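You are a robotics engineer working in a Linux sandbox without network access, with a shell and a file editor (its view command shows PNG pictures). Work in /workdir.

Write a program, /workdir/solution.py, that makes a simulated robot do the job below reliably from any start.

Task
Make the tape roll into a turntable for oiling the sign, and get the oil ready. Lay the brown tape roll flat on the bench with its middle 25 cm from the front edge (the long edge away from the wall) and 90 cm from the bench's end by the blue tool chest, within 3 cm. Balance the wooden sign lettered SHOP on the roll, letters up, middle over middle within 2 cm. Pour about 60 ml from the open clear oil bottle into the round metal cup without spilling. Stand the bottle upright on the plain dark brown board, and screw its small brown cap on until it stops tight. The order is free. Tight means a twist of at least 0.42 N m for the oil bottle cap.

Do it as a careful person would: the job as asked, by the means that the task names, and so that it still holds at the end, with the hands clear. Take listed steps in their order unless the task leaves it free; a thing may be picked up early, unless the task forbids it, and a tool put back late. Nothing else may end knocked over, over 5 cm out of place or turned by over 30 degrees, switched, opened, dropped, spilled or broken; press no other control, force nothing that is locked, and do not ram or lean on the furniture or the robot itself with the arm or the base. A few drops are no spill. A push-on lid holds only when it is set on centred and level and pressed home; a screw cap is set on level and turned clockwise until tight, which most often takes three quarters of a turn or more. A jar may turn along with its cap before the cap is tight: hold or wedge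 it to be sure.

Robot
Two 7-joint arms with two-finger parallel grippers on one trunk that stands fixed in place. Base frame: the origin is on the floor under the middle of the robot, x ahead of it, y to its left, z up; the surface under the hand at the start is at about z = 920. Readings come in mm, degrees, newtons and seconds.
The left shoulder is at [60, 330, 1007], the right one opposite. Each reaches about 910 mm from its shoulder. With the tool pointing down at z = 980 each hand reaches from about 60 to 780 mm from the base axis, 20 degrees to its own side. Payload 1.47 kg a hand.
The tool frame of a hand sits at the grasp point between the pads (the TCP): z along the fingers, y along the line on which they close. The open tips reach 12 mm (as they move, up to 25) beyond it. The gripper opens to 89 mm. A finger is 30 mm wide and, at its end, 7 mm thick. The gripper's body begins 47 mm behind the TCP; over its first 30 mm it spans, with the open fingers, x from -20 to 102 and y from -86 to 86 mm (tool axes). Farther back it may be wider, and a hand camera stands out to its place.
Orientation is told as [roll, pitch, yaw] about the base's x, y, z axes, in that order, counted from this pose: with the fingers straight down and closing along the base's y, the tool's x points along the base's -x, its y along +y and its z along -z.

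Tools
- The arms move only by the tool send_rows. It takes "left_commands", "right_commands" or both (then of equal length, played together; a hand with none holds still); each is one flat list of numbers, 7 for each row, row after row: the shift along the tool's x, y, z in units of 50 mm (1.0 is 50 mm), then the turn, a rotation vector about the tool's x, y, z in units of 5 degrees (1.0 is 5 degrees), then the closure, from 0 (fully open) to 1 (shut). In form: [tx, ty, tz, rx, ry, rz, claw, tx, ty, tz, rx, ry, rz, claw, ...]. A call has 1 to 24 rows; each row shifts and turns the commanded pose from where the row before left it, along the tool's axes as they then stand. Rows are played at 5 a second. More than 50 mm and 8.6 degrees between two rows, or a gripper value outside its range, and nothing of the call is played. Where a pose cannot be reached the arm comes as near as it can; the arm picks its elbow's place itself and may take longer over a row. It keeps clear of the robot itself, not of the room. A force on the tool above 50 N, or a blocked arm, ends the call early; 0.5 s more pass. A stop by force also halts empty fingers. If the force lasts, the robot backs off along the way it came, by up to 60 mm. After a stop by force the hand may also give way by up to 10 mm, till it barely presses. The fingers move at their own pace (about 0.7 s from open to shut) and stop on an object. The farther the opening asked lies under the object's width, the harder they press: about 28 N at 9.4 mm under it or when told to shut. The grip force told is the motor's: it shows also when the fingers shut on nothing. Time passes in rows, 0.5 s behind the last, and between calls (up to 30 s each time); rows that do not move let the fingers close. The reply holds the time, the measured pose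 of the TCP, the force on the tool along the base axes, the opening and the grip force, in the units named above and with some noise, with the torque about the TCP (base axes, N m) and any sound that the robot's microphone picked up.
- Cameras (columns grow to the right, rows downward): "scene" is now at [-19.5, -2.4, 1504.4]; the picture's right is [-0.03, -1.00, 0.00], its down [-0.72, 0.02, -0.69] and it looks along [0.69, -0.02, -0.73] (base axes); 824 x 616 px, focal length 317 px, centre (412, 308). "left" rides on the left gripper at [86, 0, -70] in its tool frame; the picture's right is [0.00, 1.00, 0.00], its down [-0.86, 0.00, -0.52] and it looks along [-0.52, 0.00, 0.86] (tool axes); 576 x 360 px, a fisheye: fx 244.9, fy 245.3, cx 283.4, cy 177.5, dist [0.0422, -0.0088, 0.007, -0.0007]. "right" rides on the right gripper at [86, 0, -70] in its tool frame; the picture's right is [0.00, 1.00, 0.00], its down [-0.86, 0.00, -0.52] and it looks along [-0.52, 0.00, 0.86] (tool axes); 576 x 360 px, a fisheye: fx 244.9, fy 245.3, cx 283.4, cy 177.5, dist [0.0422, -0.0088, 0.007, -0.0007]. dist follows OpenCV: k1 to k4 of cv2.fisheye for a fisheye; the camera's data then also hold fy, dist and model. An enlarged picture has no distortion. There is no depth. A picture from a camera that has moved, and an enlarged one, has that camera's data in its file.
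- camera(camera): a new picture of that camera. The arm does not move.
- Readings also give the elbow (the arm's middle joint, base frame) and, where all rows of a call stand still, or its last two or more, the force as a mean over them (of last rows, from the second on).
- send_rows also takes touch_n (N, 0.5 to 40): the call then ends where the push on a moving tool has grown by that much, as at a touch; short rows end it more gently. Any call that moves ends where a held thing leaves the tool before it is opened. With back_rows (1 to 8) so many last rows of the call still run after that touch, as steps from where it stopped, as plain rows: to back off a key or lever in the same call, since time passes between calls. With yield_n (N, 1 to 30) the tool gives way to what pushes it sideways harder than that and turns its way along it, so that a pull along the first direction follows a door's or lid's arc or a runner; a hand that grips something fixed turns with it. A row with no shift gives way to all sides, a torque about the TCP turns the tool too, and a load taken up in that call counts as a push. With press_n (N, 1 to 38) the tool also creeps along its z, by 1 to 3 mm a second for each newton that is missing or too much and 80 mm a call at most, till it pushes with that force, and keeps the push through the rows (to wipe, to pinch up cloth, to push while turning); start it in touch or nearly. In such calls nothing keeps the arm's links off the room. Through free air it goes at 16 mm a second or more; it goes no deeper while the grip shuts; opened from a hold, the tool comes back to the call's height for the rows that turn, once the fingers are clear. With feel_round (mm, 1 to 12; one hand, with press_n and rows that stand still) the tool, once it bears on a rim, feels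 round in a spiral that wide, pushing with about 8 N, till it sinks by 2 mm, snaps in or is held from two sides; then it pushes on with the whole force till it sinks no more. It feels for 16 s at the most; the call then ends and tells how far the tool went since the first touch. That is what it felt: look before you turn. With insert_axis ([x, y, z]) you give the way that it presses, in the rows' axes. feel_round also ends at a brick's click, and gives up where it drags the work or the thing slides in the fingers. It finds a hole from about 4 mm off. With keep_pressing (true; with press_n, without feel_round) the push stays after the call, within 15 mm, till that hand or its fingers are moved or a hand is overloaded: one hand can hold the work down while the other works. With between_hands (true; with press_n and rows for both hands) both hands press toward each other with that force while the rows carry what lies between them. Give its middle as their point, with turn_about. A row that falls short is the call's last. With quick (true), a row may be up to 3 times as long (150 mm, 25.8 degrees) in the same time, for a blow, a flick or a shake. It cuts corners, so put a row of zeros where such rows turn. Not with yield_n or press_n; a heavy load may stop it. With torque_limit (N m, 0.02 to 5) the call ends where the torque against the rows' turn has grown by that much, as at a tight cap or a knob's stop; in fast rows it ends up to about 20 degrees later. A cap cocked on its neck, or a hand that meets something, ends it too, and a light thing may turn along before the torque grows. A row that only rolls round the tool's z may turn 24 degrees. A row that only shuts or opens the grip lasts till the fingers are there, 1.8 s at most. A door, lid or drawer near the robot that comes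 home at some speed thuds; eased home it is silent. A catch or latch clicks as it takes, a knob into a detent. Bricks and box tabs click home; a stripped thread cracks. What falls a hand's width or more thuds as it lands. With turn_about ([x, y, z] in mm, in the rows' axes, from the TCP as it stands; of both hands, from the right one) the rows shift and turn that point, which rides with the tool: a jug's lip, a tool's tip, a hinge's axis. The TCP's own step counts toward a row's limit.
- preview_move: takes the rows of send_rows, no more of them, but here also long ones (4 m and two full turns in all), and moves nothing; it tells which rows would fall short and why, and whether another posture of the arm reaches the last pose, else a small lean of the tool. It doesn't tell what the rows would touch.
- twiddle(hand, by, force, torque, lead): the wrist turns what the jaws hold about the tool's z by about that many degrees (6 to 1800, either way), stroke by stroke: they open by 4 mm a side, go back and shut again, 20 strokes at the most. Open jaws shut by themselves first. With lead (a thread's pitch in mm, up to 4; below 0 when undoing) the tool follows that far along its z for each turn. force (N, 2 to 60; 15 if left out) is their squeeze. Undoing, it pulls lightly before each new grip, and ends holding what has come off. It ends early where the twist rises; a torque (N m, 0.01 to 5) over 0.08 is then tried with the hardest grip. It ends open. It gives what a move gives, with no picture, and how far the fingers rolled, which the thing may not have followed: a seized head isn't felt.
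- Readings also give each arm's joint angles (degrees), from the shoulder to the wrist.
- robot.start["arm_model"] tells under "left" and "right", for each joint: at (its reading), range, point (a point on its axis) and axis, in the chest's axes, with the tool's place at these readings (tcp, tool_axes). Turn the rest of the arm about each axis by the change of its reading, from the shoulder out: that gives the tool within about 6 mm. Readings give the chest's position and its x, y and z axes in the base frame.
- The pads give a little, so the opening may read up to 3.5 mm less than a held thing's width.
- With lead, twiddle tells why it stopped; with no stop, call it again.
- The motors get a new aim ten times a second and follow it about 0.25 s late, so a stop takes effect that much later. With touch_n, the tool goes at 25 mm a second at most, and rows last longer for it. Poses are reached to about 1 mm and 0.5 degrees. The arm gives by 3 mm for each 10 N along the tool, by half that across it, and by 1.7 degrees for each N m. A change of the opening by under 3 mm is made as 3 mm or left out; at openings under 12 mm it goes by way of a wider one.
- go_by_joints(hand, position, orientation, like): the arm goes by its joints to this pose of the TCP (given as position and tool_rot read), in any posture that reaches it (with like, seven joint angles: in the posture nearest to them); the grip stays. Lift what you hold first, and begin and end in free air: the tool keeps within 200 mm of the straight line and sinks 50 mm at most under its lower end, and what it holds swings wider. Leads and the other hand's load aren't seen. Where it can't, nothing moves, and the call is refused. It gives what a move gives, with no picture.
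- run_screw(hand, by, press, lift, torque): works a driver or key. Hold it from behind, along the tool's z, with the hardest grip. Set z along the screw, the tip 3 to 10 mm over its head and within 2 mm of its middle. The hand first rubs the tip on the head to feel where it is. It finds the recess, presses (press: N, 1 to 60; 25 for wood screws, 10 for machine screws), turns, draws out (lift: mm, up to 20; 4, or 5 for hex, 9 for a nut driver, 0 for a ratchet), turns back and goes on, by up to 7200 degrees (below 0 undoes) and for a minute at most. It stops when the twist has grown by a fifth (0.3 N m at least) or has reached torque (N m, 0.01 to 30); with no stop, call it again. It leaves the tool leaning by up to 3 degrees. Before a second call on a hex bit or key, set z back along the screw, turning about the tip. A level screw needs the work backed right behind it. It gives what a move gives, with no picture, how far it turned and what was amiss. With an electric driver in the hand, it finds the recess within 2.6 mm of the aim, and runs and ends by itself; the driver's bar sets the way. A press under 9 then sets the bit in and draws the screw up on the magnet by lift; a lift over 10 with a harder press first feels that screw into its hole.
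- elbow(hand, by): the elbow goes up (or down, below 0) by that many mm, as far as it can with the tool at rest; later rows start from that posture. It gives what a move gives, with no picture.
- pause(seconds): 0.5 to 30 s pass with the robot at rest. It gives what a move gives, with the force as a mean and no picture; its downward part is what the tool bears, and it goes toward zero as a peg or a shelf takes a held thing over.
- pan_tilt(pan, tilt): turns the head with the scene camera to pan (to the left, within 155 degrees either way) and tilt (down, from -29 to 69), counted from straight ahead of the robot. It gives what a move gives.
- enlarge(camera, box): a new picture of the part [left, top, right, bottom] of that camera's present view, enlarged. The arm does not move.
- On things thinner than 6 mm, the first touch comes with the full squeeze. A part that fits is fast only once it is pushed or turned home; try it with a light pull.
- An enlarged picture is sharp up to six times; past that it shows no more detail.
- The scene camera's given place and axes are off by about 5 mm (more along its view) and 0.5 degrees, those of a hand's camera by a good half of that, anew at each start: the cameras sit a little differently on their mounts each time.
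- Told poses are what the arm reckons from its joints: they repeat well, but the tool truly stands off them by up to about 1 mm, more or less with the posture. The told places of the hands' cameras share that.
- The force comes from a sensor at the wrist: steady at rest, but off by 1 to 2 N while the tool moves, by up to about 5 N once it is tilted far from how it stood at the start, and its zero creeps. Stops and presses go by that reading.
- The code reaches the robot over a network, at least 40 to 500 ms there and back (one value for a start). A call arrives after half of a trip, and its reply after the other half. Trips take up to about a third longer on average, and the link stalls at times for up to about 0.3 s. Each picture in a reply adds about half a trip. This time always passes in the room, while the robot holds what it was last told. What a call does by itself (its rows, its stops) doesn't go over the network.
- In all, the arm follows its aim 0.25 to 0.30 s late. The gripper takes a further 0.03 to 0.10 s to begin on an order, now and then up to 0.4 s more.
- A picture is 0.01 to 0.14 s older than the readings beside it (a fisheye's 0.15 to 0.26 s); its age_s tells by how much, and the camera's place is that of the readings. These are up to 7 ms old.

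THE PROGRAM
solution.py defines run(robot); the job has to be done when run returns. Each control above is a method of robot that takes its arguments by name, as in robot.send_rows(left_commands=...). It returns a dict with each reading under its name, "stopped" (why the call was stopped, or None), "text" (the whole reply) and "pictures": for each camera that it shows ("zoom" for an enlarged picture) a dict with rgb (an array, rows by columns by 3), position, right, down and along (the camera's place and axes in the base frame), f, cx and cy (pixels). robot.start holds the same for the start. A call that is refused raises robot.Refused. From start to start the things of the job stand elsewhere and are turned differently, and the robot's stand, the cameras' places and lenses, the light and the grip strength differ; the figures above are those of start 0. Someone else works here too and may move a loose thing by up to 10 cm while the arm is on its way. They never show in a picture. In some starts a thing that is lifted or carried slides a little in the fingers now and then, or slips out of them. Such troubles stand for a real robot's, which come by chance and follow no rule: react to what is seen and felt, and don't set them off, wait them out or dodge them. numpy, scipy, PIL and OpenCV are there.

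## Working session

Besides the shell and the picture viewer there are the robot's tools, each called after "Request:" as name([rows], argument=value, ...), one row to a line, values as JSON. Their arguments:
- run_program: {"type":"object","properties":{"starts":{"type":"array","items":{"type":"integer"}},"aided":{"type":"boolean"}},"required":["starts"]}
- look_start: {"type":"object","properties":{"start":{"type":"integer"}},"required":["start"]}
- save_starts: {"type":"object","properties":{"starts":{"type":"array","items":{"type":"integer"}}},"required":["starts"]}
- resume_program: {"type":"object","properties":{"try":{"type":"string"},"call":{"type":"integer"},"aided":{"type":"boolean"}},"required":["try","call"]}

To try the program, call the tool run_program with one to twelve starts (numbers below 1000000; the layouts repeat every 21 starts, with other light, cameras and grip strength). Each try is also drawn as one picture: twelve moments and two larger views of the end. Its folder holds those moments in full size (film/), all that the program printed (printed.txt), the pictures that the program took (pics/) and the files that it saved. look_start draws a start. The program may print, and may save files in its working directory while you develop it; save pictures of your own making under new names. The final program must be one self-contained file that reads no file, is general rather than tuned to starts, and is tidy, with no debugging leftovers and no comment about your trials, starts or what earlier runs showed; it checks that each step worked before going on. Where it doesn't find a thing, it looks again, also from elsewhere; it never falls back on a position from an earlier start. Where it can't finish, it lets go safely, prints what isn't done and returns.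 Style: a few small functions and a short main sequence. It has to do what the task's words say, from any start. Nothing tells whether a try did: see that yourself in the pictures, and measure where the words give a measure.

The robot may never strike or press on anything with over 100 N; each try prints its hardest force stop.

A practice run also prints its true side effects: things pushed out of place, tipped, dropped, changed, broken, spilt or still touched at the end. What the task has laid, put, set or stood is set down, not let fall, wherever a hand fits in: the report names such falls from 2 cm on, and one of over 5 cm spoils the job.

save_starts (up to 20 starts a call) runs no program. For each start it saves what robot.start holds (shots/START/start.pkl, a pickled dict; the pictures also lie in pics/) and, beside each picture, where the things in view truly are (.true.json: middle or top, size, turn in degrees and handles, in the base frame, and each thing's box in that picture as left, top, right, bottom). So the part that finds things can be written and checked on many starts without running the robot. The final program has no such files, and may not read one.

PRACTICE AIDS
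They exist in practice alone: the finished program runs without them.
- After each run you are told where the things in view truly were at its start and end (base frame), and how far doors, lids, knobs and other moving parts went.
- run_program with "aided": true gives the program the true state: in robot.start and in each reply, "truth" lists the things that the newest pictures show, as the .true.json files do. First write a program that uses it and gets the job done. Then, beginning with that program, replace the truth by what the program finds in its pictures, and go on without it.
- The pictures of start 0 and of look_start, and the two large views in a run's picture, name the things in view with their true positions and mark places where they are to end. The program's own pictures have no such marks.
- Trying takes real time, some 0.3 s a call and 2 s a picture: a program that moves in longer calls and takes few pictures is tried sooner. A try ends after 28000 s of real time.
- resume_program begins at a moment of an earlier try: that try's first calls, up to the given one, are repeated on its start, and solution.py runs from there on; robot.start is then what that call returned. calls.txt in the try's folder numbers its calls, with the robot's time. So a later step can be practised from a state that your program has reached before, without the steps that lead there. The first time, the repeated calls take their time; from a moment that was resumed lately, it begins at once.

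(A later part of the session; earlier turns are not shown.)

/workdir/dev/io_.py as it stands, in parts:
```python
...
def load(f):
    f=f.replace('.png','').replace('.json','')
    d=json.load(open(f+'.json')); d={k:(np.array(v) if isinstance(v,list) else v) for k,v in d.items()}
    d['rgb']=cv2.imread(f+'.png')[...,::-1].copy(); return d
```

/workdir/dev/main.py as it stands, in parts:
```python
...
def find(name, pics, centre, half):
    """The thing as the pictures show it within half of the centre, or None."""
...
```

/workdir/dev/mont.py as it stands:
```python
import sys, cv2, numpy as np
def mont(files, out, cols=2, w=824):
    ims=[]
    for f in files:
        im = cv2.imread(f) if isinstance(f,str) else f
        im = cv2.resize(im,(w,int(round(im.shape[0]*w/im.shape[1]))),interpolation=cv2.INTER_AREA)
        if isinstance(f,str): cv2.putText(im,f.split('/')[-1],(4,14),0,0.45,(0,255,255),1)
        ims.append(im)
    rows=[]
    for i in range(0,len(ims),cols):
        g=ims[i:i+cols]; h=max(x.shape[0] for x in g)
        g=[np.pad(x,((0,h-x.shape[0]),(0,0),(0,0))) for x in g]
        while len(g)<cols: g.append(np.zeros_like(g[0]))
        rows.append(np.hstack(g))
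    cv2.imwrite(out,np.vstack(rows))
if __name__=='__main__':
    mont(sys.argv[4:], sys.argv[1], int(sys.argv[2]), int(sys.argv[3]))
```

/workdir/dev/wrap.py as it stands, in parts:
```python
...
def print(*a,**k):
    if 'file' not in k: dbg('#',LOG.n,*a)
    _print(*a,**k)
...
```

Request:
run_program(starts=[55,56,57,59,60,63,64,65,66,67,68,69])

```text
start 55: the program ran to its end; ended at 460 s after 287 calls; force stops 0; side effects: none; picture: runs/022_start55/film.png
truly, at the start (base frame, mm): tape roll middle [506.0, -307.0, 937.0], turned 95.0 degrees; bench wing top top [820.0, 130.0, 920.0], turned -90.0 degrees; engraved shop sign middle [692.0, -372.0, 929.0], turned -90.0 degrees; finishing oil bottle middle [573.0, -19.0, 1004.0], turned -164.0 degrees; oil cup middle [480.0, 390.0, 950.0], turned -129.0 degrees; walnut blank middle [753.0, -25.0, 929.0], turned 88.0 degrees; oil bottle cap middle [450.0, -60.0, 928.0], turned -90.0 degrees; sanding block middle [685.0, 255.0, 935.0], turned -18.0 degrees
truly, at the end (base frame, mm): tape roll middle [588.0, -142.0, 937.0], turned 94.0 degrees; bench wing top top [820.0, 130.0, 920.0], turned -90.0 degrees; engraved shop sign middle [589.0, -138.0, 964.0], turned -90.0 degrees; finishing oil bottle middle [754.0, -27.0, 1022.0], turned -147.0 degrees; oil cup middle [480.0, 390.0, 950.0], turned -129.0 degrees; walnut blank middle [753.0, -25.0, 929.0], turned 88.0 degrees; rubber stamp middle [650.0, 475.0, 959.0], turned -78.0 degrees; job card middle [660.0, 620.0, 920.0], turned -97.0 degrees; sponge middle [675.0, 365.0, 936.0]
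measure_bench done 
find_things done 
pour_oil done 60 ml
put_cap_on done 
tighten_cap done 
stand_on_board done 
lay_tape: the fingers came down on something at the tape
lay_tape done 
balance_sign done 
The job is done.

start 56: the program ran to its end; ended at 732 s after 400 calls; force stops 0; side effects: none; picture: runs/022_start56/film.png
truly, at the start (base frame, mm): tape roll middle [468.0, -228.0, 937.0], turned 174.0 degrees; bench wing top top [820.0, 130.0, 920.0], turned -90.0 degrees; engraved shop sign middle [657.0, -399.0, 929.0], turned -90.0 degrees; finishing oil bottle middle [369.0, 167.0, 1004.0], turned 100.0 degrees; oil cup middle [534.0, 220.0, 950.0], turned -53.0 degrees; walnut blank middle [690.0, 29.0, 929.0], turned -119.0 degrees; oil bottle cap middle [450.0, -60.0, 928.0], turned -90.0 degrees; sanding block middle [685.0, 255.0, 935.0], turned -18.0 degrees
truly, at the end (base frame, mm): tape roll middle [587.0, -140.0, 937.0], turned -175.0 degrees; bench wing top top [820.0, 130.0, 920.0], turned -90.0 degrees; engraved shop sign middle [592.0, -138.0, 964.0], turned -110.0 degrees; finishing oil bottle middle [553.0, -32.0, 1004.0], turned 89.0 degrees; oil cup middle [534.0, 224.0, 950.0], turned -54.0 degrees; walnut blank middle [690.0, 29.0, 929.0], turned -119.0 degrees; rubber stamp middle [650.0, 475.0, 959.0], turned -78.0 degrees; job card middle [660.0, 620.0, 920.0], turned -97.0 degrees; sponge middle [675.0, 365.0, 936.0]
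measure_bench done 
find_things done 
pour_oil done 60 ml
put_cap_on done 
tighten_cap: the cap did not become tight
tighten_cap done 
stand_on_board: the capped bottle slid in the fingers
stand_on_board: the capped bottle does not come to rest
stand_on_board: the bottle has been moved
stand_on_board: the fingers did not close on the capped bottle
stand_on_board: the capped bottle did not come to rest where it should
stand_on_board: the hand met something on its way to the bottle
lay_tape done 
balance_sign done 
Not done: stand on board

start 57: the program ran to its end; ended at 393 s after 266 calls; force stops 0; side effects: none; picture: runs/022_start57/film.png
truly, at the start (base frame, mm): tape roll middle [457.0, -306.0, 937.0], turned 176.0 degrees; bench wing top top [770.0, 80.0, 920.0], turned -90.0 degrees; engraved shop sign middle [673.0, -298.0, 929.0], turned -90.0 degrees; finishing oil bottle middle [490.0, 27.0, 1004.0], turned -153.0 degrees; oil cup middle [492.0, 358.0, 950.0], turned -66.0 degrees; walnut blank middle [677.0, 84.0, 929.0], turned 1.0 degrees; oil bottle cap middle [400.0, -110.0, 928.0], turned -90.0 degrees
truly, at the end (base frame, mm): tape roll middle [531.0, -191.0, 937.0], turned 176.0 degrees; bench wing top top [770.0, 80.0, 920.0], turned -90.0 degrees; engraved shop sign middle [529.0, -189.0, 964.0], turned -90.0 degrees; finishing oil bottle middle [678.0, 82.0, 1022.0], turned -125.0 degrees; oil cup middle [492.0, 358.0, 950.0], turned -66.0 degrees; walnut blank middle [677.0, 84.0, 929.0], turned 1.0 degrees; rubber stamp middle [600.0, 425.0, 959.0], turned -78.0 degrees; job card middle [610.0, 570.0, 920.0], turned -97.0 degrees; sponge middle [625.0, 315.0, 936.0]
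measure_bench done 
find_things done 
pour_oil done 61 ml
put_cap_on done 
tighten_cap done 
stand_on_board done 
lay_tape done 
balance_sign done 
The job is done.

start 59: the program ran to its end; ended at 381 s after 248 calls; force stops 0; side effects: none; picture: runs/022_start59/film.png
truly, at the start (base frame, mm): tape roll middle [451.0, -207.0, 937.0], turned -88.0 degrees; bench wing top top [770.0, 130.0, 920.0], turned -90.0 degrees; engraved shop sign middle [624.0, -183.0, 929.0], turned -90.0 degrees; finishing oil bottle middle [528.0, -7.0, 1004.0], turned -102.0 degrees; oil cup middle [428.0, 327.0, 950.0], turned 144.0 degrees; walnut blank middle [576.0, 125.0, 929.0], turned -174.0 degrees; oil bottle cap middle [400.0, -60.0, 928.0], turned -90.0 degrees
truly, at the end (base frame, mm): tape roll middle [530.0, -140.0, 937.0], turned -118.0 degrees; bench wing top top [770.0, 130.0, 920.0], turned -90.0 degrees; engraved shop sign middle [534.0, -138.0, 964.0], turned -90.0 degrees; finishing oil bottle middle [580.0, 123.0, 1022.0], turned -75.0 degrees; oil cup middle [428.0, 327.0, 950.0], turned 144.0 degrees; walnut blank middle [576.0, 125.0, 929.0], turned -174.0 degrees; rubber stamp middle [600.0, 475.0, 959.0], turned -78.0 degrees; job card middle [610.0, 620.0, 920.0], turned -97.0 degrees; sponge middle [625.0, 365.0, 936.0]; bench brush middle [735.0, 390.0, 959.0], turned -88.0 degrees; oil bottle cap middle [580.0, 123.0, 1102.0], turned -106.0 degrees
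measure_bench done 
find_things done 
pour_oil done 57 ml
put_cap_on done 
tighten_cap done 
stand_on_board done 
lay_tape done 
balance_sign done 
The job is done.

start 60: the program ran to its end; ended at 351 s after 276 calls; force stops 0; side effects: none; picture: runs/022_start60/film.png
truly, at the start (base frame, mm): tape roll middle [375.0, -434.0, 937.0], turned -179.0 degrees; bench wing top top [770.0, 80.0, 920.0], turned -90.0 degrees; engraved shop sign middle [564.0, -390.0, 929.0], turned -90.0 degrees; finishing oil bottle middle [383.0, 116.0, 1004.0], turned 7.0 degrees; oil cup middle [419.0, 342.0, 950.0], turned 101.0 degrees; walnut blank middle [617.0, -21.0, 929.0], turned -138.0 degrees; oil bottle cap middle [400.0, -110.0, 928.0], turned -90.0 degrees; sanding block middle [635.0, 205.0, 935.0], turned -18.0 degrees; sponge middle [625.0, 315.0, 936.0]
truly, at the end (base frame, mm): tape roll middle [531.0, -194.0, 937.0], turned -179.0 degrees; bench wing top top [770.0, 80.0, 920.0], turned -90.0 degrees; engraved shop sign middle [527.0, -190.0, 964.0], turned -80.0 degrees; finishing oil bottle middle [613.0, -21.0, 1022.0], turned 43.0 degrees; oil cup middle [419.0, 342.0, 950.0], turned 101.0 degrees; walnut blank middle [617.0, -21.0, 929.0], turned -138.0 degrees; rubber stamp middle [600.0, 425.0, 959.0], turned -78.0 degrees; job card middle [610.0, 570.0, 920.0], turned -97.0 degrees; sponge middle [625.0, 315.0, 936.0]
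measure_bench done 
find_things done 
pour_oil done 59 ml
put_cap_on done 
tighten_cap done 
stand_on_board done 
lay_tape: the fingers did not close on the tape
lay_tape done 
balance_sign done 
The job is done.

start 63: the program ran to its end; ended at 408 s after 289 calls; force stops 0; side effects: none; picture: runs/022_start63/film.png
truly, at the start (base frame, mm): tape roll middle [371.0, -196.0, 937.0], turned 95.0 degrees; bench wing top top [820.0, 130.0, 920.0], turned -90.0 degrees; engraved shop sign middle [751.0, -344.0, 929.0], turned -90.0 degrees; finishing oil bottle middle [692.0, -133.0, 1004.0], turned 15.0 degrees; oil cup middle [482.0, 329.0, 950.0], turned 3.0 degrees; walnut blank middle [675.0, 54.0, 929.0], turned 4.0 degrees; oil bottle cap middle [450.0, -60.0, 928.0], turned -90.0 degrees
truly, at the end (base frame, mm): tape roll middle [588.0, -142.0, 937.0], turned 95.0 degrees; bench wing top top [820.0, 130.0, 920.0], turned -90.0 degrees; engraved shop sign middle [588.0, -139.0, 964.0], turned -90.0 degrees; finishing oil bottle middle [674.0, 47.0, 1022.0], turned 21.0 degrees; oil cup middle [482.0, 329.0, 950.0], turned 3.0 degrees; walnut blank middle [675.0, 54.0, 929.0], turned 4.0 degrees; rubber stamp middle [650.0, 475.0, 959.0], turned -78.0 degrees; job card middle [660.0, 620.0, 920.0], turned -97.0 degrees; sponge middle [675.0, 365.0, 936.0]
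measure_bench done 
find_things done 
pour_oil done 60 ml
put_cap_on done 
tighten_cap done 
stand_on_board done 
lay_tape done 
balance_sign: the right arm was stopped: stopped in row 6 (right hand): the held thing left the tool; the commanded pose is now the measured one
balance_sign done 
The job is done.

start 64: the program ran to its end; ended at 440 s after 260 calls; force stops 0; side effects: none; picture: runs/022_start64/film.png
truly, at the start (base frame, mm): tape roll middle [380.0, -229.0, 937.0], turned 2.0 degrees; bench wing top top [770.0, 180.0, 920.0], turned -90.0 degrees; engraved shop sign middle [596.0, -304.0, 929.0], turned -90.0 degrees; finishing oil bottle middle [412.0, -115.0, 1004.0], turned 153.0 degrees; oil cup middle [470.0, 414.0, 950.0], turned 22.0 degrees; walnut blank middle [599.0, 80.0, 929.0], turned -68.0 degrees; oil bottle cap middle [400.0, -10.0, 928.0], turned -90.0 degrees
truly, at the end (base frame, mm): tape roll middle [536.0, -91.0, 937.0], turned 2.0 degrees; bench wing top top [770.0, 180.0, 920.0], turned -90.0 degrees; engraved shop sign middle [532.0, -87.0, 964.0], turned -70.0 degrees; finishing oil bottle middle [592.0, 82.0, 1022.0], turned -179.0 degrees; oil cup middle [470.0, 414.0, 950.0], turned 22.0 degrees; walnut blank middle [599.0, 80.0, 929.0], turned -68.0 degrees; rubber stamp middle [600.0, 525.0, 959.0], turned -78.0 degrees; sponge middle [625.0, 415.0, 936.0]; job card middle [610.0, 670.0, 920.0], turned -97.0 degrees; bench brush middle [735.0, 440.0, 959.0], turned -88.0 degrees; sanding block middle [635.0, 305.0, 935.0], turned -18.0 degrees
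measure_bench done 
find_things done 
pour_oil done 60 ml
put_cap_on done 
tighten_cap done 
stand_on_board done 
lay_tape done 
balance_sign done 
The job is done.

start 65: the program ran to its end; ended at 395 s after 254 calls; force stops 0; side effects: none; picture: runs/022_start65/film.png
truly, at the start (base frame, mm): tape roll middle [517.0, -258.0, 937.0], turned 96.0 degrees; bench wing top top [770.0, 180.0, 920.0], turned -90.0 degrees; engraved shop sign middle [630.0, -367.0, 929.0], turned -90.0 degrees; finishing oil bottle middle [318.0, 9.0, 1004.0], turned 89.0 degrees; oil cup middle [393.0, 227.0, 950.0], turned -173.0 degrees; walnut blank middle [552.0, 69.0, 929.0], turned 87.0 degrees; oil bottle cap middle [400.0, -10.0, 928.0], turned -90.0 degrees
truly, at the end (base frame, mm): tape roll middle [537.0, -93.0, 937.0], turned 94.0 degrees; bench wing top top [770.0, 180.0, 920.0], turned -90.0 degrees; engraved shop sign middle [541.0, -97.0, 964.0], turned -20.0 degrees; finishing oil bottle middle [559.0, 64.0, 1022.0], turned 129.0 degrees; oil cup middle [393.0, 227.0, 950.0], turned -173.0 degrees; walnut blank middle [552.0, 69.0, 929.0], turned 87.0 degrees; rubber stamp middle [600.0, 525.0, 959.0], turned -78.0 degrees; sponge middle [625.0, 415.0, 936.0]; job card middle [610.0, 670.0, 920.0], turned -97.0 degrees; bench brush middle [735.0, 440.0, 959.0], turned -88.0 degrees; sanding block middle [635.0, 305.0, 935.0], turned -18.0 degrees
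measure_bench done 
find_things done 
pour_oil done 58 ml
put_cap_on done 
tighten_cap done 
stand_on_board done 
lay_tape done 
balance_sign done 
The job is done.

start 66: the program ran to its end; ended at 413 s after 252 calls; force stops 0; side effects: none; picture: runs/022_start66/film.png
truly, at the start (base frame, mm): tape roll middle [439.0, -153.0, 937.0], turned 90.0 degrees; bench wing top top [820.0, 130.0, 920.0], turned -90.0 degrees; engraved shop sign middle [735.0, -363.0, 929.0], turned -90.0 degrees; finishing oil bottle middle [455.0, 38.0, 1004.0], turned -30.0 degrees; oil cup middle [527.0, 365.0, 950.0], turned 7.0 degrees; walnut blank middle [670.0, 115.0, 929.0], turned -84.0 degrees; oil bottle cap middle [450.0, -60.0, 928.0], turned -90.0 degrees
truly, at the end (base frame, mm): tape roll middle [583.0, -135.0, 937.0], turned 90.0 degrees; bench wing top top [820.0, 130.0, 920.0], turned -90.0 degrees; engraved shop sign middle [583.0, -133.0, 964.0], turned -90.0 degrees; finishing oil bottle middle [671.0, 119.0, 1022.0], turned -4.0 degrees; oil cup middle [527.0, 365.0, 950.0], turned 7.0 degrees; walnut blank middle [670.0, 115.0, 929.0], turned -84.0 degrees; rubber stamp middle [650.0, 475.0, 959.0], turned -78.0 degrees; job card middle [660.0, 620.0, 920.0], turned -97.0 degrees; sponge middle [675.0, 365.0, 936.0]
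measure_bench done 
find_things done 
pour_oil done 59 ml
put_cap_on done 
tighten_cap done 
stand_on_board done 
lay_tape done 
balance_sign done 
The job is done.

start 67: the program ran to its end; ended at 377 s after 261 calls; force stops 0; side effects: none; picture: runs/022_start67/film.png
truly, at the start (base frame, mm): tape roll middle [363.0, -207.0, 937.0], turned -95.0 degrees; bench wing top top [720.0, 130.0, 920.0], turned -90.0 degrees; engraved shop sign middle [579.0, -316.0, 929.0], turned -90.0 degrees; finishing oil bottle middle [301.0, 66.0, 1004.0], turned -18.0 degrees; oil cup middle [430.0, 237.0, 950.0], turned -132.0 degrees; walnut blank middle [593.0, -8.0, 929.0], turned -175.0 degrees; oil bottle cap middle [350.0, -60.0, 928.0], turned -90.0 degrees; sanding block middle [585.0, 255.0, 935.0], turned -18.0 degrees; sponge middle [575.0, 365.0, 936.0]
truly, at the end (base frame, mm): tape roll middle [483.0, -146.0, 937.0], turned -95.0 degrees; bench wing top top [720.0, 130.0, 920.0], turned -90.0 degrees; engraved shop sign middle [488.0, -148.0, 964.0], turned -71.0 degrees; finishing oil bottle middle [597.0, -11.0, 1022.0], turned 42.0 degrees; oil cup middle [430.0, 237.0, 950.0], turned -132.0 degrees; walnut blank middle [593.0, -8.0, 929.0], turned -175.0 degrees; rubber stamp middle [550.0, 475.0, 959.0], turned -78.0 degrees; job card middle [560.0, 620.0, 920.0], turned -97.0 degrees; sponge middle [575.0, 365.0, 936.0]; bench brush middle [685.0, 390.0, 959.0], turned -88.0 degrees; sanding block middle [585.0, 255.0, 935.0], turned -18.0 degrees; ink pad middle [735.0, 615.0, 928.0], turned -90.0 degrees
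measure_bench done 
find_things done 
pour_oil done 59 ml
put_cap_on done 
tighten_cap done 
stand_on_board done 
lay_tape done 
balance_sign: the right arm was stopped: stopped in row 1 (right hand): the held thing left the tool; the commanded pose is now the measured one
balance_sign done 
The job is done.

start 68: the program ran to its end; ended at 313 s after 239 calls; force stops 0; side effects: none; picture: runs/022_start68/film.png
truly, at the start (base frame, mm): tape roll middle [344.0, -356.0, 937.0], turned -7.0 degrees; bench wing top top [720.0, 130.0, 920.0], turned -90.0 degrees; engraved shop sign middle [442.0, -340.0, 929.0], turned -90.0 degrees; finishing oil bottle middle [312.0, 157.0, 1004.0], turned 102.0 degrees; oil cup middle [449.0, 228.0, 950.0], turned 3.0 degrees; walnut blank middle [609.0, -21.0, 929.0], turned -8.0 degrees; oil bottle cap middle [350.0, -60.0, 928.0], turned -90.0 degrees; sanding block middle [585.0, 255.0, 935.0], turned -18.0 degrees
truly, at the end (base frame, mm): tape roll middle [486.0, -143.0, 937.0], turned -7.0 degrees; bench wing top top [720.0, 130.0, 920.0], turned -90.0 degrees; engraved shop sign middle [487.0, -140.0, 964.0], turned -70.0 degrees; finishing oil bottle middle [611.0, -16.0, 1022.0], turned 133.0 degrees; oil cup middle [449.0, 228.0, 950.0], turned 3.0 degrees; walnut blank middle [609.0, -21.0, 929.0], turned -8.0 degrees; rubber stamp middle [550.0, 475.0, 959.0], turned -78.0 degrees; job card middle [560.0, 620.0, 920.0], turned -97.0 degrees; sponge middle [575.0, 365.0, 936.0]; bench brush middle [685.0, 390.0, 959.0], turned -88.0 degrees; sanding block middle [585.0, 255.0, 935.0], turned -18.0 degrees; ink pad middle [735.0, 615.0, 928.0], turned -90.0 degrees
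measure_bench done 
find_things done 
pour_oil done 57 ml
put_cap_on done 
tighten_cap done 
stand_on_board done 
lay_tape done 
balance_sign done 
The job is done.

start 69: the program ran to its end; ended at 386 s after 286 calls; force stops 0; side effects: none; picture: runs/022_start69/film.png
truly, at the start (base frame, mm): tape roll middle [489.0, -270.0, 937.0], turned 6.0 degrees; bench wing top top [770.0, 130.0, 920.0], turned -90.0 degrees; engraved shop sign middle [714.0, -183.0, 929.0], turned -90.0 degrees; finishing oil bottle middle [437.0, 31.0, 1004.0], turned -77.0 degrees; oil cup middle [476.0, 374.0, 950.0], turned -110.0 degrees; walnut blank middle [612.0, 70.0, 929.0], turned 141.0 degrees; oil bottle cap middle [400.0, -60.0, 928.0], turned -90.0 degrees; sanding block middle [635.0, 255.0, 935.0], turned -18.0 degrees; sponge middle [625.0, 365.0, 936.0]
truly, at the end (base frame, mm): tape roll middle [528.0, -145.0, 937.0], turned 6.0 degrees; bench wing top top [770.0, 130.0, 920.0], turned -90.0 degrees; engraved shop sign middle [522.0, -145.0, 964.0], turned -90.0 degrees; finishing oil bottle middle [603.0, 69.0, 1022.0], turned -47.0 degrees; oil cup middle [476.0, 374.0, 950.0], turned -110.0 degrees; walnut blank middle [612.0, 70.0, 929.0], turned 141.0 degrees; rubber stamp middle [600.0, 475.0, 959.0], turned -78.0 degrees; job card middle [610.0, 620.0, 920.0], turned -97.0 degrees; sponge middle [625.0, 365.0, 936.0]; bench brush middle [735.0, 390.0, 959.0], turned -88.0 degrees
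measure_bench done 
find_things done 
pour_oil done 58 ml
put_cap_on done 
tighten_cap done 
stand_on_board done 
lay_tape done 
balance_sign: the right arm was stopped: stopped in row 1 (right hand): the held thing left the tool; the commanded pose is now the measured one
balance_sign done 
The job is done.
```

```bash
cd /workdir/runs/022_start56; ls; ls pics | wc -l; head -5 calls.txt | cut -c1-300; grep -n "twiddle" calls.txt | cut -c1-400
```

```text
calls.txt
film
film.png
pics
printed.txt
solution.py
334
1 1.2 s pan_tilt
2 1.3 s camera
3 4.0 s go_by_joints
4 7.9 s go_by_joints
5 8.0 s camera
166:166 233.2 s twiddle
200:200 321.9 s twiddle
```

View /workdir/runs/022_start56/film.png

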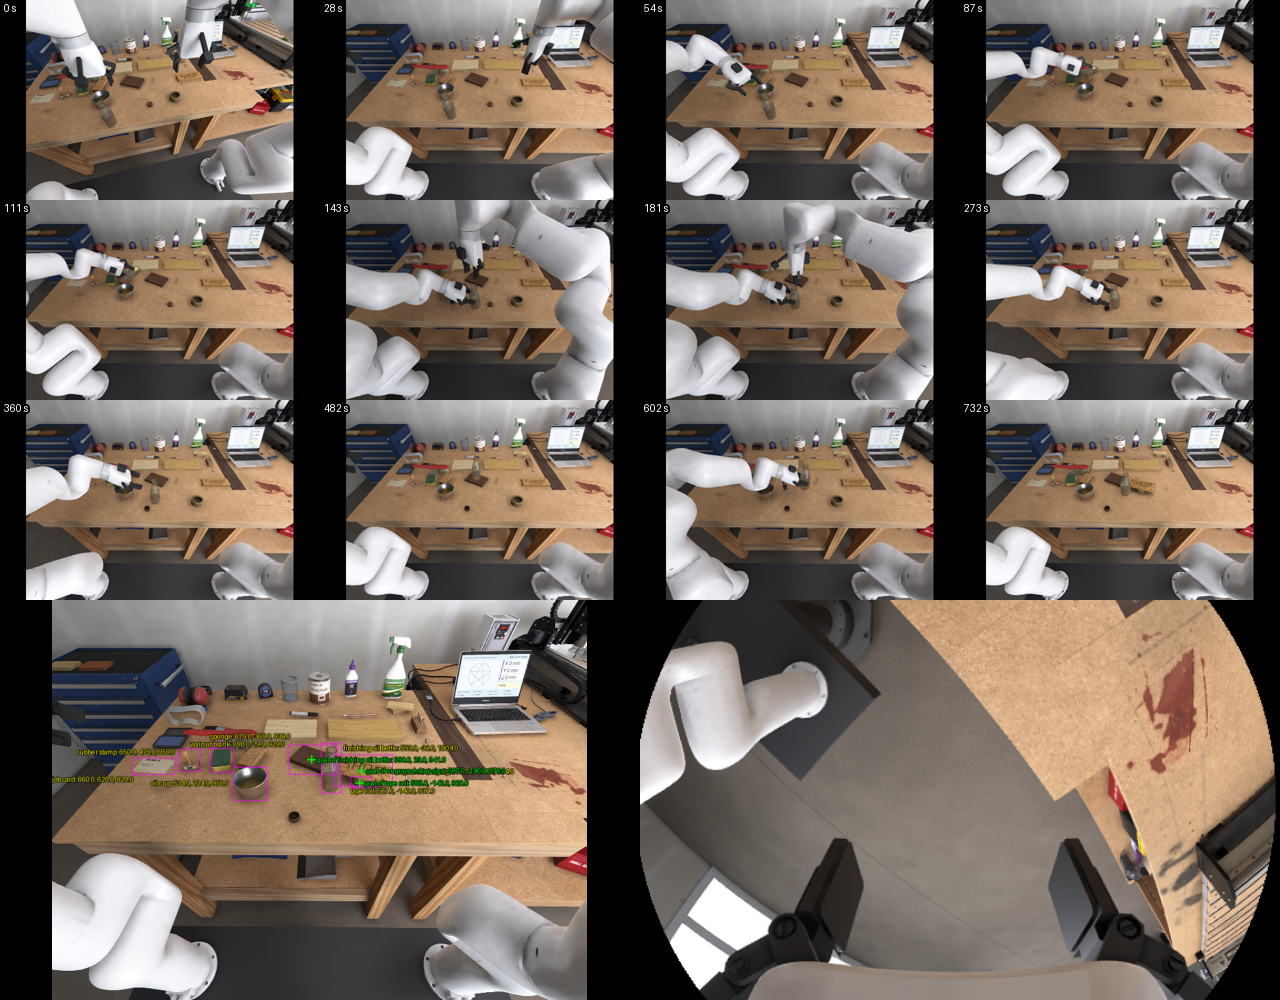

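```bash
cd /workdir/runs/022_start56; sed -n 120,205p calls.txt | awk '{printf "%s:%s:%s ", $1,$2,substr($4,1,4)}'; echo; ls film; ls pics | grep -v json | tr '\n' ' ' | cut -c1-2500; cd /workdir; cat dev/main.py dev/wrap.py > solution.py
```

```text
120:127.4:send 121:127.5:came 122:128.5:send 123:128.6:came 124:129.4:send 125:132.2:send 126:133.2:send 127:134.2:send 128:135.6:send 129:137.3:send 130:137.4:came 131:138.7:send 132:143.1:go_b 133:144.3:send 134:144.3:came 135:146.2:send 136:150.6:go_b 137:151.8:send 138:151.9:came 139:153.3:send 140:154.5:send 141:158.9:go_b 142:160.8:send 143:160.8:came 144:162.2:send 145:162.4:came 146:163.9:send 147:165.1:send 148:167.1:send 149:167.2:came 150:168.5:send 151:171.7:send 152:172.9:send 153:174.1:send 154:175.3:send 155:176.6:send 156:177.8:send 157:179.0:send 158:180.2:send 159:181.4:send 160:182.7:send 161:183.7:send 162:184.5:send 163:188.0:send 164:189.1:send 165:189.9:send 166:233.2:twid 167:234.4:send 168:235.6:send 169:239.0:go_b 170:240.5:paus 171:241.6:send 172:242.8:send 173:245.4:send 174:246.2:send 175:247.8:go_b 176:247.8:enla 177:250.7:enla 178:251.2:enla 179:252.0:enla 180:252.4:enla 181:253.9:enla 182:259.5:go_b 183:264.9:send 184:267.5:send 185:267.6:enla 186:273.1:send 187:273.2:enla 188:277.2:send 189:277.3:enla 190:281.6:send 191:281.6:came 192:282.7:send 193:285.2:go_b 194:286.4:send 195:286.5:came 196:288.6:send 197:288.6:came 198:290.5:send 199:292.6:send 200:321.9:twid 201:323.0:send 202:324.2:send 203:327.3:go_b 204:327.4:enla 205:329.5:send 
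00_0s.png
01_28s.png
02_54s.png
03_87s.png
04_111s.png
05_143s.png
06_181s.png
07_273s.png
08_360s.png
09_482s.png
10_602s.png
11_732s.png
000_left.png 000_right.png 000_scene.png 002_scene.png 006_left.png 007_right.png 011_zoom.png 012_zoom.png 016_right.png 018_right.png 022_zoom.png 023_zoom.png 024_zoom.png 025_zoom.png 027_zoom.png 028_zoom.png 029_zoom.png 030_zoom.png 031_zoom.png 037_zoom.png 040_zoom.png 042_zoom.png 045_left.png 046_zoom.png 048_left.png 050_left.png 053_left.png 055_left.png 057_left.png 060_zoom.png 061_zoom.png 063_zoom.png 065_zoom.png 067_zoom.png 069_zoom.png 072_zoom.png 074_zoom.png 076_zoom.png 078_zoom.png 080_zoom.png 082_zoom.png 085_zoom.png 087_zoom.png 089_zoom.png 091_zoom.png 093_zoom.png 095_zoom.png 098_zoom.png 100_zoom.png 102_zoom.png 104_zoom.png 106_zoom.png 108_zoom.png 111_zoom.png 113_zoom.png 115_zoom.png 117_zoom.png 121_zoom.png 123_zoom.png 124_zoom.png 125_zoom.png 126_zoom.png 127_zoom.png 130_left.png 132_left.png 134_left.png 137_left.png 139_left.png 141_left.png 149_left.png 154_right.png 159_right.png 165_right.png 167_right.png 171_right.png 202_zoom.png 203_zoom.png 204_zoom.png 205_zoom.png 206_zoom.png 207_zoom.png 212_zoom.png 214_zoom.png 217_zoom.png 219_left.png 223_right.png 226_right.png 234_zoom.png 236_left.png 238_left.png 247_zoom.png 248_zoom.png 249_zoom.png 250_zoom.png 251_zoom.png 252_zoom.png 257_zoom.png 259_zoom.png 261_zoom.png 263_left.png 264_zoom.png 267_left.png 269_left.png 271_left.png 273_left.png 275_left.png 277_left.png 278_zoom.png 284_zoom.png 285_zoom.png 287_zoom.png 288_zoom.png 289_zoom.png 290_zoom.png 294_zoom.png 295_zoom.png 296_zoom.png 297_zoom.png 298_zoom.png 299_zoom.png 304_zoom.png 309_zoom.png 310_zoom.png 312_zoom.png 313_zoom.png 314_zoom.png 315_zoom.png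 319_zoom.png 322_zoom.png 324_zoom.png 331_zoom.png 332_zoom.png 334_zoom.png 335_zoom.png 336_zoom.png 337_zoom.png 341_zoom.png 344_zoom.png 346_zoom.png 348_left.png 349_zoom.png 351_left.png 353_left.png 355_left.png 356_zoom.png 368_zoom.png 369_zoom.png 370_zoom.png 371_zoom.png 372_zoom.png 373_zoom.png 378_zoom.png 380_zoom.png 386_zoom.png 387_zoom.png 388_zoom.png 389_zoom.png 390_zoom.png 394_right.png 397_right.png 401_right.png 413_right.png 418_right.png 420_right.png 425_right.png 427_zoom.png 440_right.png 
```

Request:
run_program(starts=[56], aided=true)

```text
start 56: the program ran to its end; ended at 361 s after 276 calls; force stops 0; side effects: none; picture: runs/023_start56/film.png
truly, at the start (base frame, mm): tape roll middle [468.0, -228.0, 937.0], turned 174.0 degrees; bench wing top top [820.0, 130.0, 920.0], turned -90.0 degrees; engraved shop sign middle [657.0, -399.0, 929.0], turned -90.0 degrees; finishing oil bottle middle [369.0, 167.0, 1004.0], turned 100.0 degrees; oil cup middle [534.0, 220.0, 950.0], turned -53.0 degrees; walnut blank middle [690.0, 29.0, 929.0], turned -119.0 degrees; oil bottle cap middle [450.0, -60.0, 928.0], turned -90.0 degrees; sanding block middle [685.0, 255.0, 935.0], turned -18.0 degrees
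truly, at the end (base frame, mm): tape roll middle [586.0, -141.0, 937.0], turned 170.0 degrees; bench wing top top [820.0, 130.0, 920.0], turned -90.0 degrees; engraved shop sign middle [591.0, -138.0, 964.0], turned -80.0 degrees; finishing oil bottle middle [698.0, 25.0, 1022.0], turned 146.0 degrees; oil cup middle [534.0, 220.0, 950.0], turned -53.0 degrees; walnut blank middle [690.0, 29.0, 929.0], turned -119.0 degrees; rubber stamp middle [650.0, 475.0, 959.0], turned -78.0 degrees; job card middle [660.0, 620.0, 920.0], turned -97.0 degrees; sponge middle [675.0, 365.0, 936.0]
measure_bench done 
find_things done 
pour_oil: the bottle slid in the fingers
pour_oil done 60 ml
put_cap_on done 
tighten_cap done 
stand_on_board done 
lay_tape done 
balance_sign done 
The job is done.
```

```bash
cd /workdir/runs/022_start56; python /workdir/dev/mont.py /tmp/m.png 3 560 pics/149_left.png pics/154_right.png pics/159_right.png pics/165_right.png pics/167_right.png pics/171_right.png pics/202_zoom.png pics/223_right.png pics/226_right.png; cat > /workdir/solution.py <<'E'
def show(r):
    print(r['text'][:1500])
    for t in r.get('truth',[]):
        if 'bottle' in t['name']: print(t)
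def run(robot):
    show(robot.start)
    robot.pan_tilt(pan=0,tilt=48)
    for c in ('left','right'):
        r=robot.camera(camera=c); print([ (t['name'],t.get('centre'),t.get('tilt')) for t in r.get('truth',[]) if 'bottle' in t['name']])
    r=robot.enlarge(camera='scene',box=[330,210,480,330])
    print([ (t['name'],t.get('centre'),t.get('tilt')) for t in r.get('truth',[]) if 'bottle' in t['name']])
E
```

```text
(no output)
```

View /tmp/m.png

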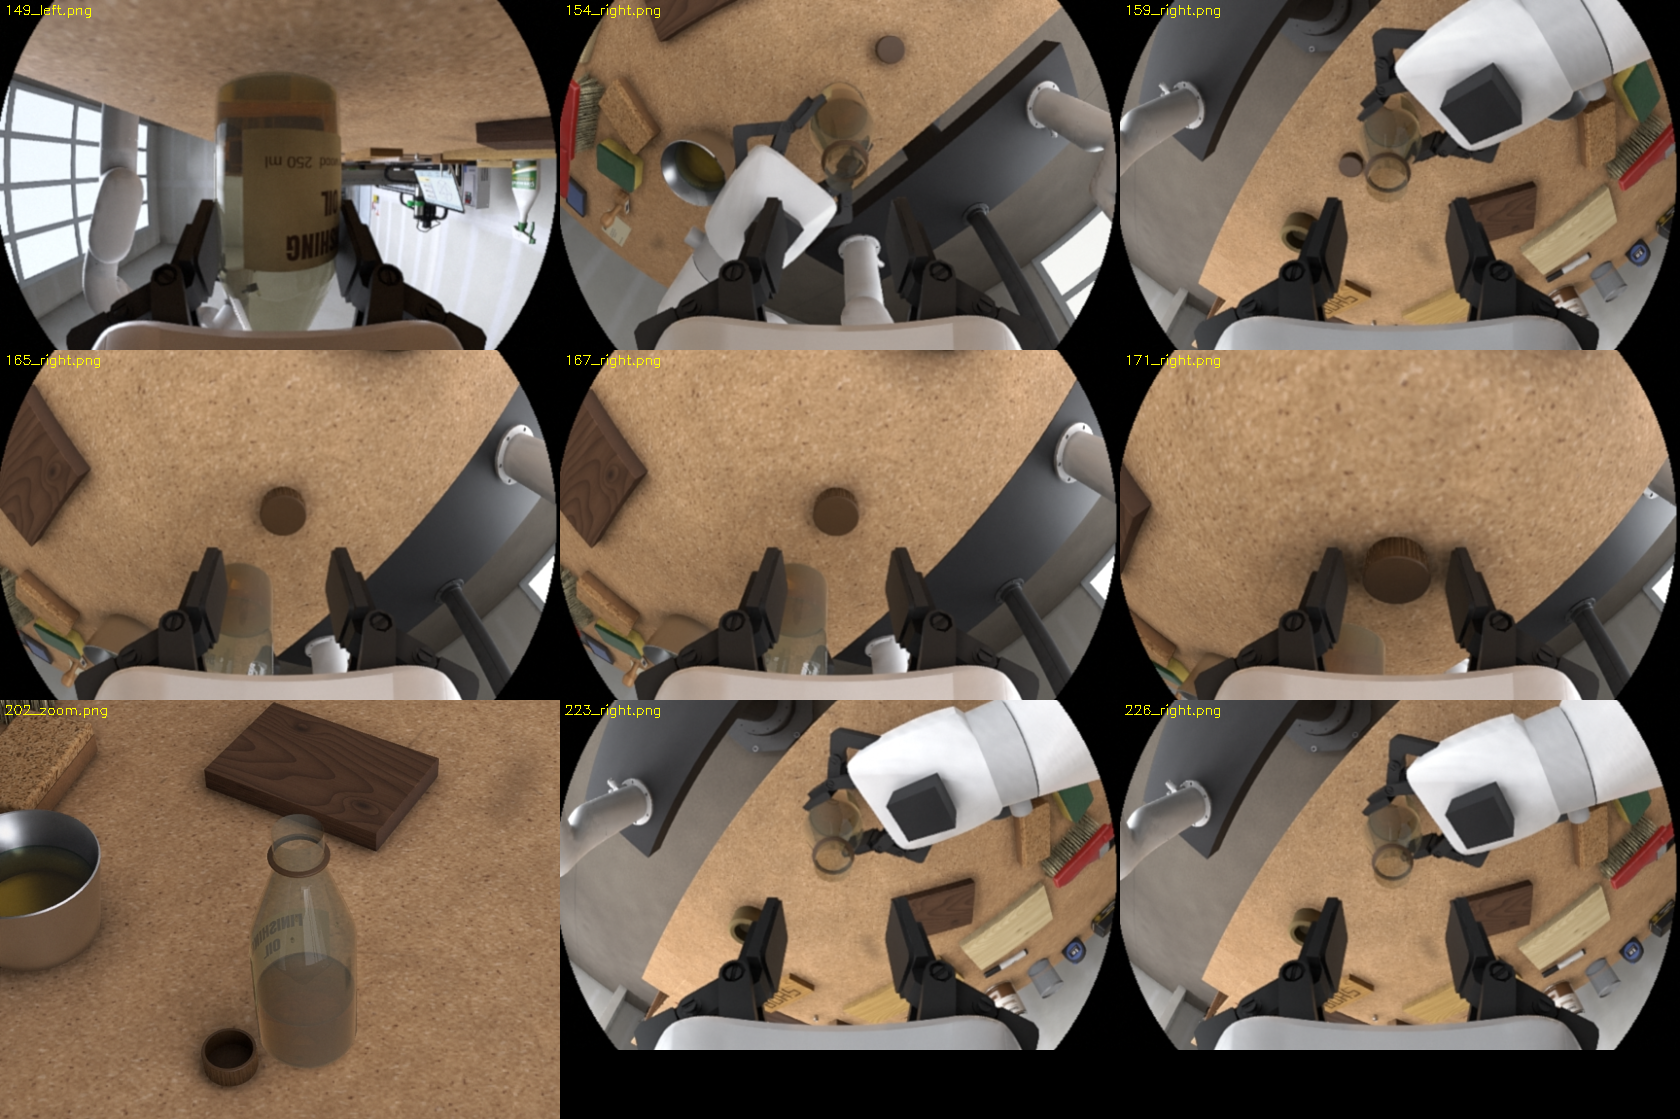

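Request:
resume_program(try="022_start56", call=163, aided=true)

```text
start 56: the program ran to its end; ended at 189 s after 4 calls; force stops 0; side effects: oil bottle is still touched; oil bottle/cap is still touched; picture: runs/024_start56/film.png
truly, at the start (base frame, mm): tape roll middle [468.0, -228.0, 937.0], turned 174.0 degrees; bench wing top top [820.0, 130.0, 920.0], turned -90.0 degrees; engraved shop sign middle [657.0, -399.0, 929.0], turned -90.0 degrees; finishing oil bottle middle [369.0, 167.0, 1004.0], turned 100.0 degrees; oil cup middle [534.0, 220.0, 950.0], turned -53.0 degrees; walnut blank middle [690.0, 29.0, 929.0], turned -119.0 degrees; oil bottle cap middle [450.0, -60.0, 928.0], turned -90.0 degrees; sanding block middle [685.0, 255.0, 935.0], turned -18.0 degrees
truly, at the end (base frame, mm): tape roll middle [468.0, -228.0, 937.0], turned 174.0 degrees; bench wing top top [820.0, 130.0, 920.0], turned -90.0 degrees; engraved shop sign middle [657.0, -399.0, 929.0], turned -90.0 degrees; finishing oil bottle middle [441.0, 32.0, 1004.0], turned 133.0 degrees; oil cup middle [534.0, 220.0, 950.0], turned -53.0 degrees; walnut blank middle [690.0, 29.0, 929.0], turned -119.0 degrees; oil bottle cap middle [438.0, 35.0, 1096.0], turned 108.0 degrees; sanding block middle [685.0, 255.0, 935.0], turned -18.0 degrees; sponge middle [675.0, 365.0, 936.0]
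time: 188.0
left_position: [441.1, 47.5, 997.9]
left_tool_rot: [0.5, -60.3, -92.0]
left_ft_force: [1.8, -0.9, 0.7]
left_torque: [0.02, 0.16, -0.13]
left_finger_gap: 59.3
left_grip_force: 28.2
left_joint angles: [-53.1, -17.1, 62.4, 134.9, 81.7, 76.5, 56.5]
left_elbow: [59.0, 252.2, 1294.0]
right_position: [439.7, 33.6, 1106.8]
right_tool_rot: [0.2, 0.0, -45.7]
right_ft_force: [0.3, 0.0, 0.8]
right_torque: [0.0, 0.06, 0.01]
right_finger_gap: 32.9
right_grip_force: 28.0
right_joint angles: [31.5, 10.6, 14.2, 81.4, -2.6, 88.2, -88.8]
right_elbow: [142.0, -265.1, 1285.8]
right joints allow a turn about the tool's z of: [260.0, -90.0]
chest position: [-0.1, 0.0, 1006.9]
chest axes: [[1.0, 0.0, 0.0], [0.0, 1.0, 0.0], [0.0, 0.0, 1.0]]
head pan, tilt: [-0.1, 48.0]
stopped in row 15 (right hand): the force on the tool changed by as much as was asked; the commanded pose now lies on the row's line, as far along as the tool got
{'name': 'finishing oil bottle', 'centre': [441.0, 32.0, 1004.0], 'size': [62.0, 62.0, 168.0], 'yaw': 134.0, 'tilt': 0, 'foot_top_z': [920.0, 1088.0]}
{'name': 'oil bottle cap', 'centre': [438.0, 35.0, 1096.0], 'size': [34.0, 34.0, 16.0], 'yaw': 108.0, 'tilt': 0, 'foot_top_z': [1088.0, 1104.0]}
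[('finishing oil bottle', [441.0, 32.0, 1004.0], 0), ('oil bottle cap', [438.0, 35.0, 1096.0], 0)]
[('finishing oil bottle', [441.0, 32.0, 1004.0], 0), ('oil bottle cap', [438.0, 35.0, 1096.0], 0)]
[('finishing oil bottle', [441.0, 32.0, 1004.0], 0), ('oil bottle cap', [438.0, 35.0, 1096.0], 0)]
```

```bash
cd /workdir; cat > /workdir/solution.py <<'E'
def show(r):
    print([l for l in r['text'].split('\n') if not l.startswith(('left_j','left_e','chest','head','right_j','right_e'))])
    print([ (t['name'],t.get('centre'),t.get('tilt')) for t in r.get('truth',[]) if 'bottle' in t['name']])
def run(robot):
    show(robot.start)
    robot.camera(camera='right'); robot.camera(camera='left')
    r=robot.enlarge(camera='scene',box=[330,210,480,330])
E
cat > dev/t_neck.py <<'E'
import sys; sys.path.insert(0,'/workdir/dev')
from main import *; from io_ import load
for n in (154,159):
    p=load(f'/workdir/runs/022_start56/pics/{n}_right.png')
    print(n,find('bottle',[p],np.array([441,32,920.]),25))
E
python dev/t_neck.py; grep -h -i -E "two sides|sank|felt|feel" runs/*/debug.txt | cut -c1-600 | head -20; grep -c -i "felt" runs/*/debug.txt | grep -v ":0" | head -30
```

```text
154 Thing(place=array([441.41080773,  30.60985227, 920.        ]), yaw=np.float64(-4.5), score=np.float32(0.30140242), tilt=array([0., 0., 0.]))
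159 Thing(place=array([437.49234848,  35.3460703 , 920.        ]), yaw=np.float64(-4.5), score=np.float32(0.35032028), tilt=array([0., 0., 0.]))
    268 send r 508.1 [441.0 32.0 1105.0] [-0.4 0.2 -45.9] [-1.2 0.7 0.0] 33.2 [ -84  -22  112   80   20   92 -104] e 1272 ['the right tool went since the first touch: [2.2, -0.7, -9.2]', 'stopped in row 1 (right hand): it sank and bears again, or is held from two sides; the commanded pose is now the measured one']
    179 send r 293.6 [469.8 56.0 1105.7] [0.2 0.2 -46.4] [-0.2 0.9 0.9] 33.3 [ -93  -33  111   68   31   97 -108] e 1242 ['the right tool went since the first touch: [1.2, -1.0, -9.4]', 'stopped in row 1 (right hand): it sank and bears again, or is held from two sides; the commanded pose is now the measured one']
    143 send r 229.9 [467.8 59.5 1104.2] [0.3 0.2 -46.4] [1.3 1.5 0.2] 33.2 [ -95  -31  116   69   28   96 -106] e 1247 ['the right tool went since the first touch: [-0.2, -2.9, -9.2]', 'stopped in row 1 (right hand): it sank and bears again, or is held from two sides; the commanded pose is now the measured one']
    172 send r 249.0 [441.3 30.4 1104.7] [-0.2 0.2 -45.9] [-0.6 0.9 0.4] 33.2 [ 39  10   5  82  -1  88 -90] e 1286 ['the right tool went since the first touch: [2.8, -2.1, -9.1]', 'stopped in row 1 (right hand): it sank and bears again, or is held from two sides; the commanded pose is now the measured one']
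    145 send r 212.4 [433.8 35.7 1105.3] [-0.5 0.5 -44.9] [0.5 -0.3 0.8] 33.6 [ 38  10   7  82  -1  89 -90] e 1285 ['the right tool went since the first touch: [2.5, -1.3, -9.3]', 'stopped in row 1 (right hand): it sank and bears again, or is held from two sides; the commanded pose is now the measured one']
    153 send r 225.6 [444.9 36.5 1104.8] [0.0 0.0 -46.5] [0.3 0.8 0.1] 33.2 [ 39  12   6  80  -1  89 -89] e 1283 ['the right tool went since the first touch: [0.3, -2.7, -9.5]', 'stopped in row 1 (right hand): it sank and bears again, or is held from two sides; the commanded pose is now the measured one']
    194 send r 401.7 [459.9 57.6 1104.5] [-0.3 0.4 -45.5] [0.0 0.3 1.0] 33.6 [ 36  18  10  71  -3  91 -89] e 1268 ['the right tool went since the first touch: [2.0, -1.4, -9.3]', 'stopped in row 1 (right hand): it sank and bears again, or is held from two sides; the commanded pose is now the measured one']
    165 send r 238.3 [436.2 35.1 1104.6] [0.6 -0.1 -45.7] [1.1 0.9 0.8] 33.6 [ 39  10   6  83  -1  87 -89] e 1287 ['the right tool went since the first touch: [-0.1, -3.7, -9.2]', 'stopped in row 1 (right hand): it sank and bears again, or is held from two sides; the commanded pose is now the measured one']
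    197 send r 300.1 [433.8 35.2 1104.8] [0.2 -0.3 -45.7] [-0.4 1.0 0.5] 33.5 [ 32  10  15  83  -3  88 -88] e 1286 ['the right tool went since the first touch: [0.4, -2.5, -9.4]', 'stopped in row 1 (right hand): it sank and bears again, or is held from two sides; the commanded pose is now the measured one']
    162 send r 197.6 [448.7 -2.2 1105.0] [0.1 0.0 -49.4] [0.2 0.6 0.6] 32.8 [ 35   7   5  86  -1  87 -90] e 1292 ['the right tool went since the first touch: [0.4, -1.3, -9.4]', 'stopped in row 1 (right hand): it sank and bears again, or is held from two sides; the commanded pose is now the measured one']
    147 send r 243.0 [441.9 -3.8 1103.8] [0.2 0.3 -49.2] [-0.9 0.4 0.5] 33.6 [ 38   5   3  88   0  86 -90] e 1294 ['the right tool went since the first touch: [0.6, -2.5, -9.2]', 'stopped in row 1 (right hand): it sank and bears again, or is held from two sides; the commanded pose is now the measured one']
    159 send r 211.1 [434.5 36.3 1105.1] [-0.2 -0.1 -45.4] [0.0 1.5 0.7] 33.5 [ 32  10  14  82  -3  88 -88] e 1285 ['the right tool went since the first touch: [0.4, -1.8, -9.5]', 'stopped in row 1 (right hand): it sank and bears again, or is held from two sides; the commanded pose is now the measured one']
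    166 send r 217.2 [443.1 44.4 1104.5] [0.4 0.1 -45.8] [0.1 0.0 1.2] 33.5 [ 30  13  17  79  -4  88 -87] e 1282 ['the right tool went since the first touch: [0.2, 0.5, -9.4]', 'stopped in row 1 (right hand): it sank and bears again, or is held from two sides; the commanded pose is now the measured one']
    161 send r 234.3 [441.4 36.5 1105.0] [0.4 0.3 -45.9] [0.5 1.0 0.2] 33.2 [ 36  11  10  81  -2  88 -89] e 1284 ['the right tool went since the first touch: [0.3, -2.3, -9.3]', 'stopped in row 1 (right hand): it sank and bears again, or is held from two sides; the commanded pose is now the measured one']
    161 send r 199.8 [447.1 -3.9 1104.7] [0.0 0.2 -49.6] [0.4 0.8 0.1] 33.3 [ 36   6   4  87   0  87 -90] e 1293 ['the right tool went since the first touch: [0.7, -2.2, -9.3]', 'stopped in row 1 (right hand): it sank and bears again, or is held from two sides; the commanded pose is now the measured one']
    169 send r 291.4 [433.5 83.2 1104.2] [-1.2 -0.2 -42.4] [0.0 -0.3 1.0] 33.2 [ 40  19  10  69  -4  93 -88] e 1266 ['the right tool went since the first touch: [1.0, 4.3, -9.0]', 'stopped in row 1 (right hand): it sank and bears again, or is held from two sides; the commanded pose is now the measured one']
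    225 send r 284.4 [438.7 60.2 1105.4] [-0.5 -0.1 -43.9] [0.3 -0.1 0.5] 32.8 [ 46  15   0  75   0  90 -90] e 1276 ['the right tool went since the first touch: [1.6, 1.1, -9.1]', 'stopped in row 1 (right hand): it sank and bears again, or is held from two sides; the commanded pose is now the measured one']
    199 send r 235.0 [436.2 1.6 1104.2] [0.0 0.0 -48.0] [0.5 -0.3 0.4] 33.1 [ 36   5   6  88   0  87 -90] e 1293 ['the right tool went since the first touch: [-1.2, -1.8, -9.5]', 'stopped in row 1 (right hand): it sank and bears again, or is held from two sides; the commanded pose is now the measured one']
    161 send r 227.4 [446.9 73.5 1104.8] [0.1 0.0 -43.3] [-0.1 0.6 1.2] 33.6 [ 35  18  14  71  -4  91 -88] e 1269 ['the right tool went since the first touch: [-0.7, -2.8, -9.5]', 'stopped in row 1 (right hand): it sank and bears again, or is held from two sides; the commanded pose is now the measured one']
    163 send r 212.2 [462.6 58.3 1105.6] [-0.7 0.2 -45.5] [-0.8 -0.4 0.1] 33.3 [ 36  20  11  69  -4  92 -88] e 1265 ['the right tool went since the first touch: [4.7, 1.7, -8.9]', 'stopped in row 1 (right hand): it sank and bears again, or is held from two sides; the commanded pose is now the measured one']
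```

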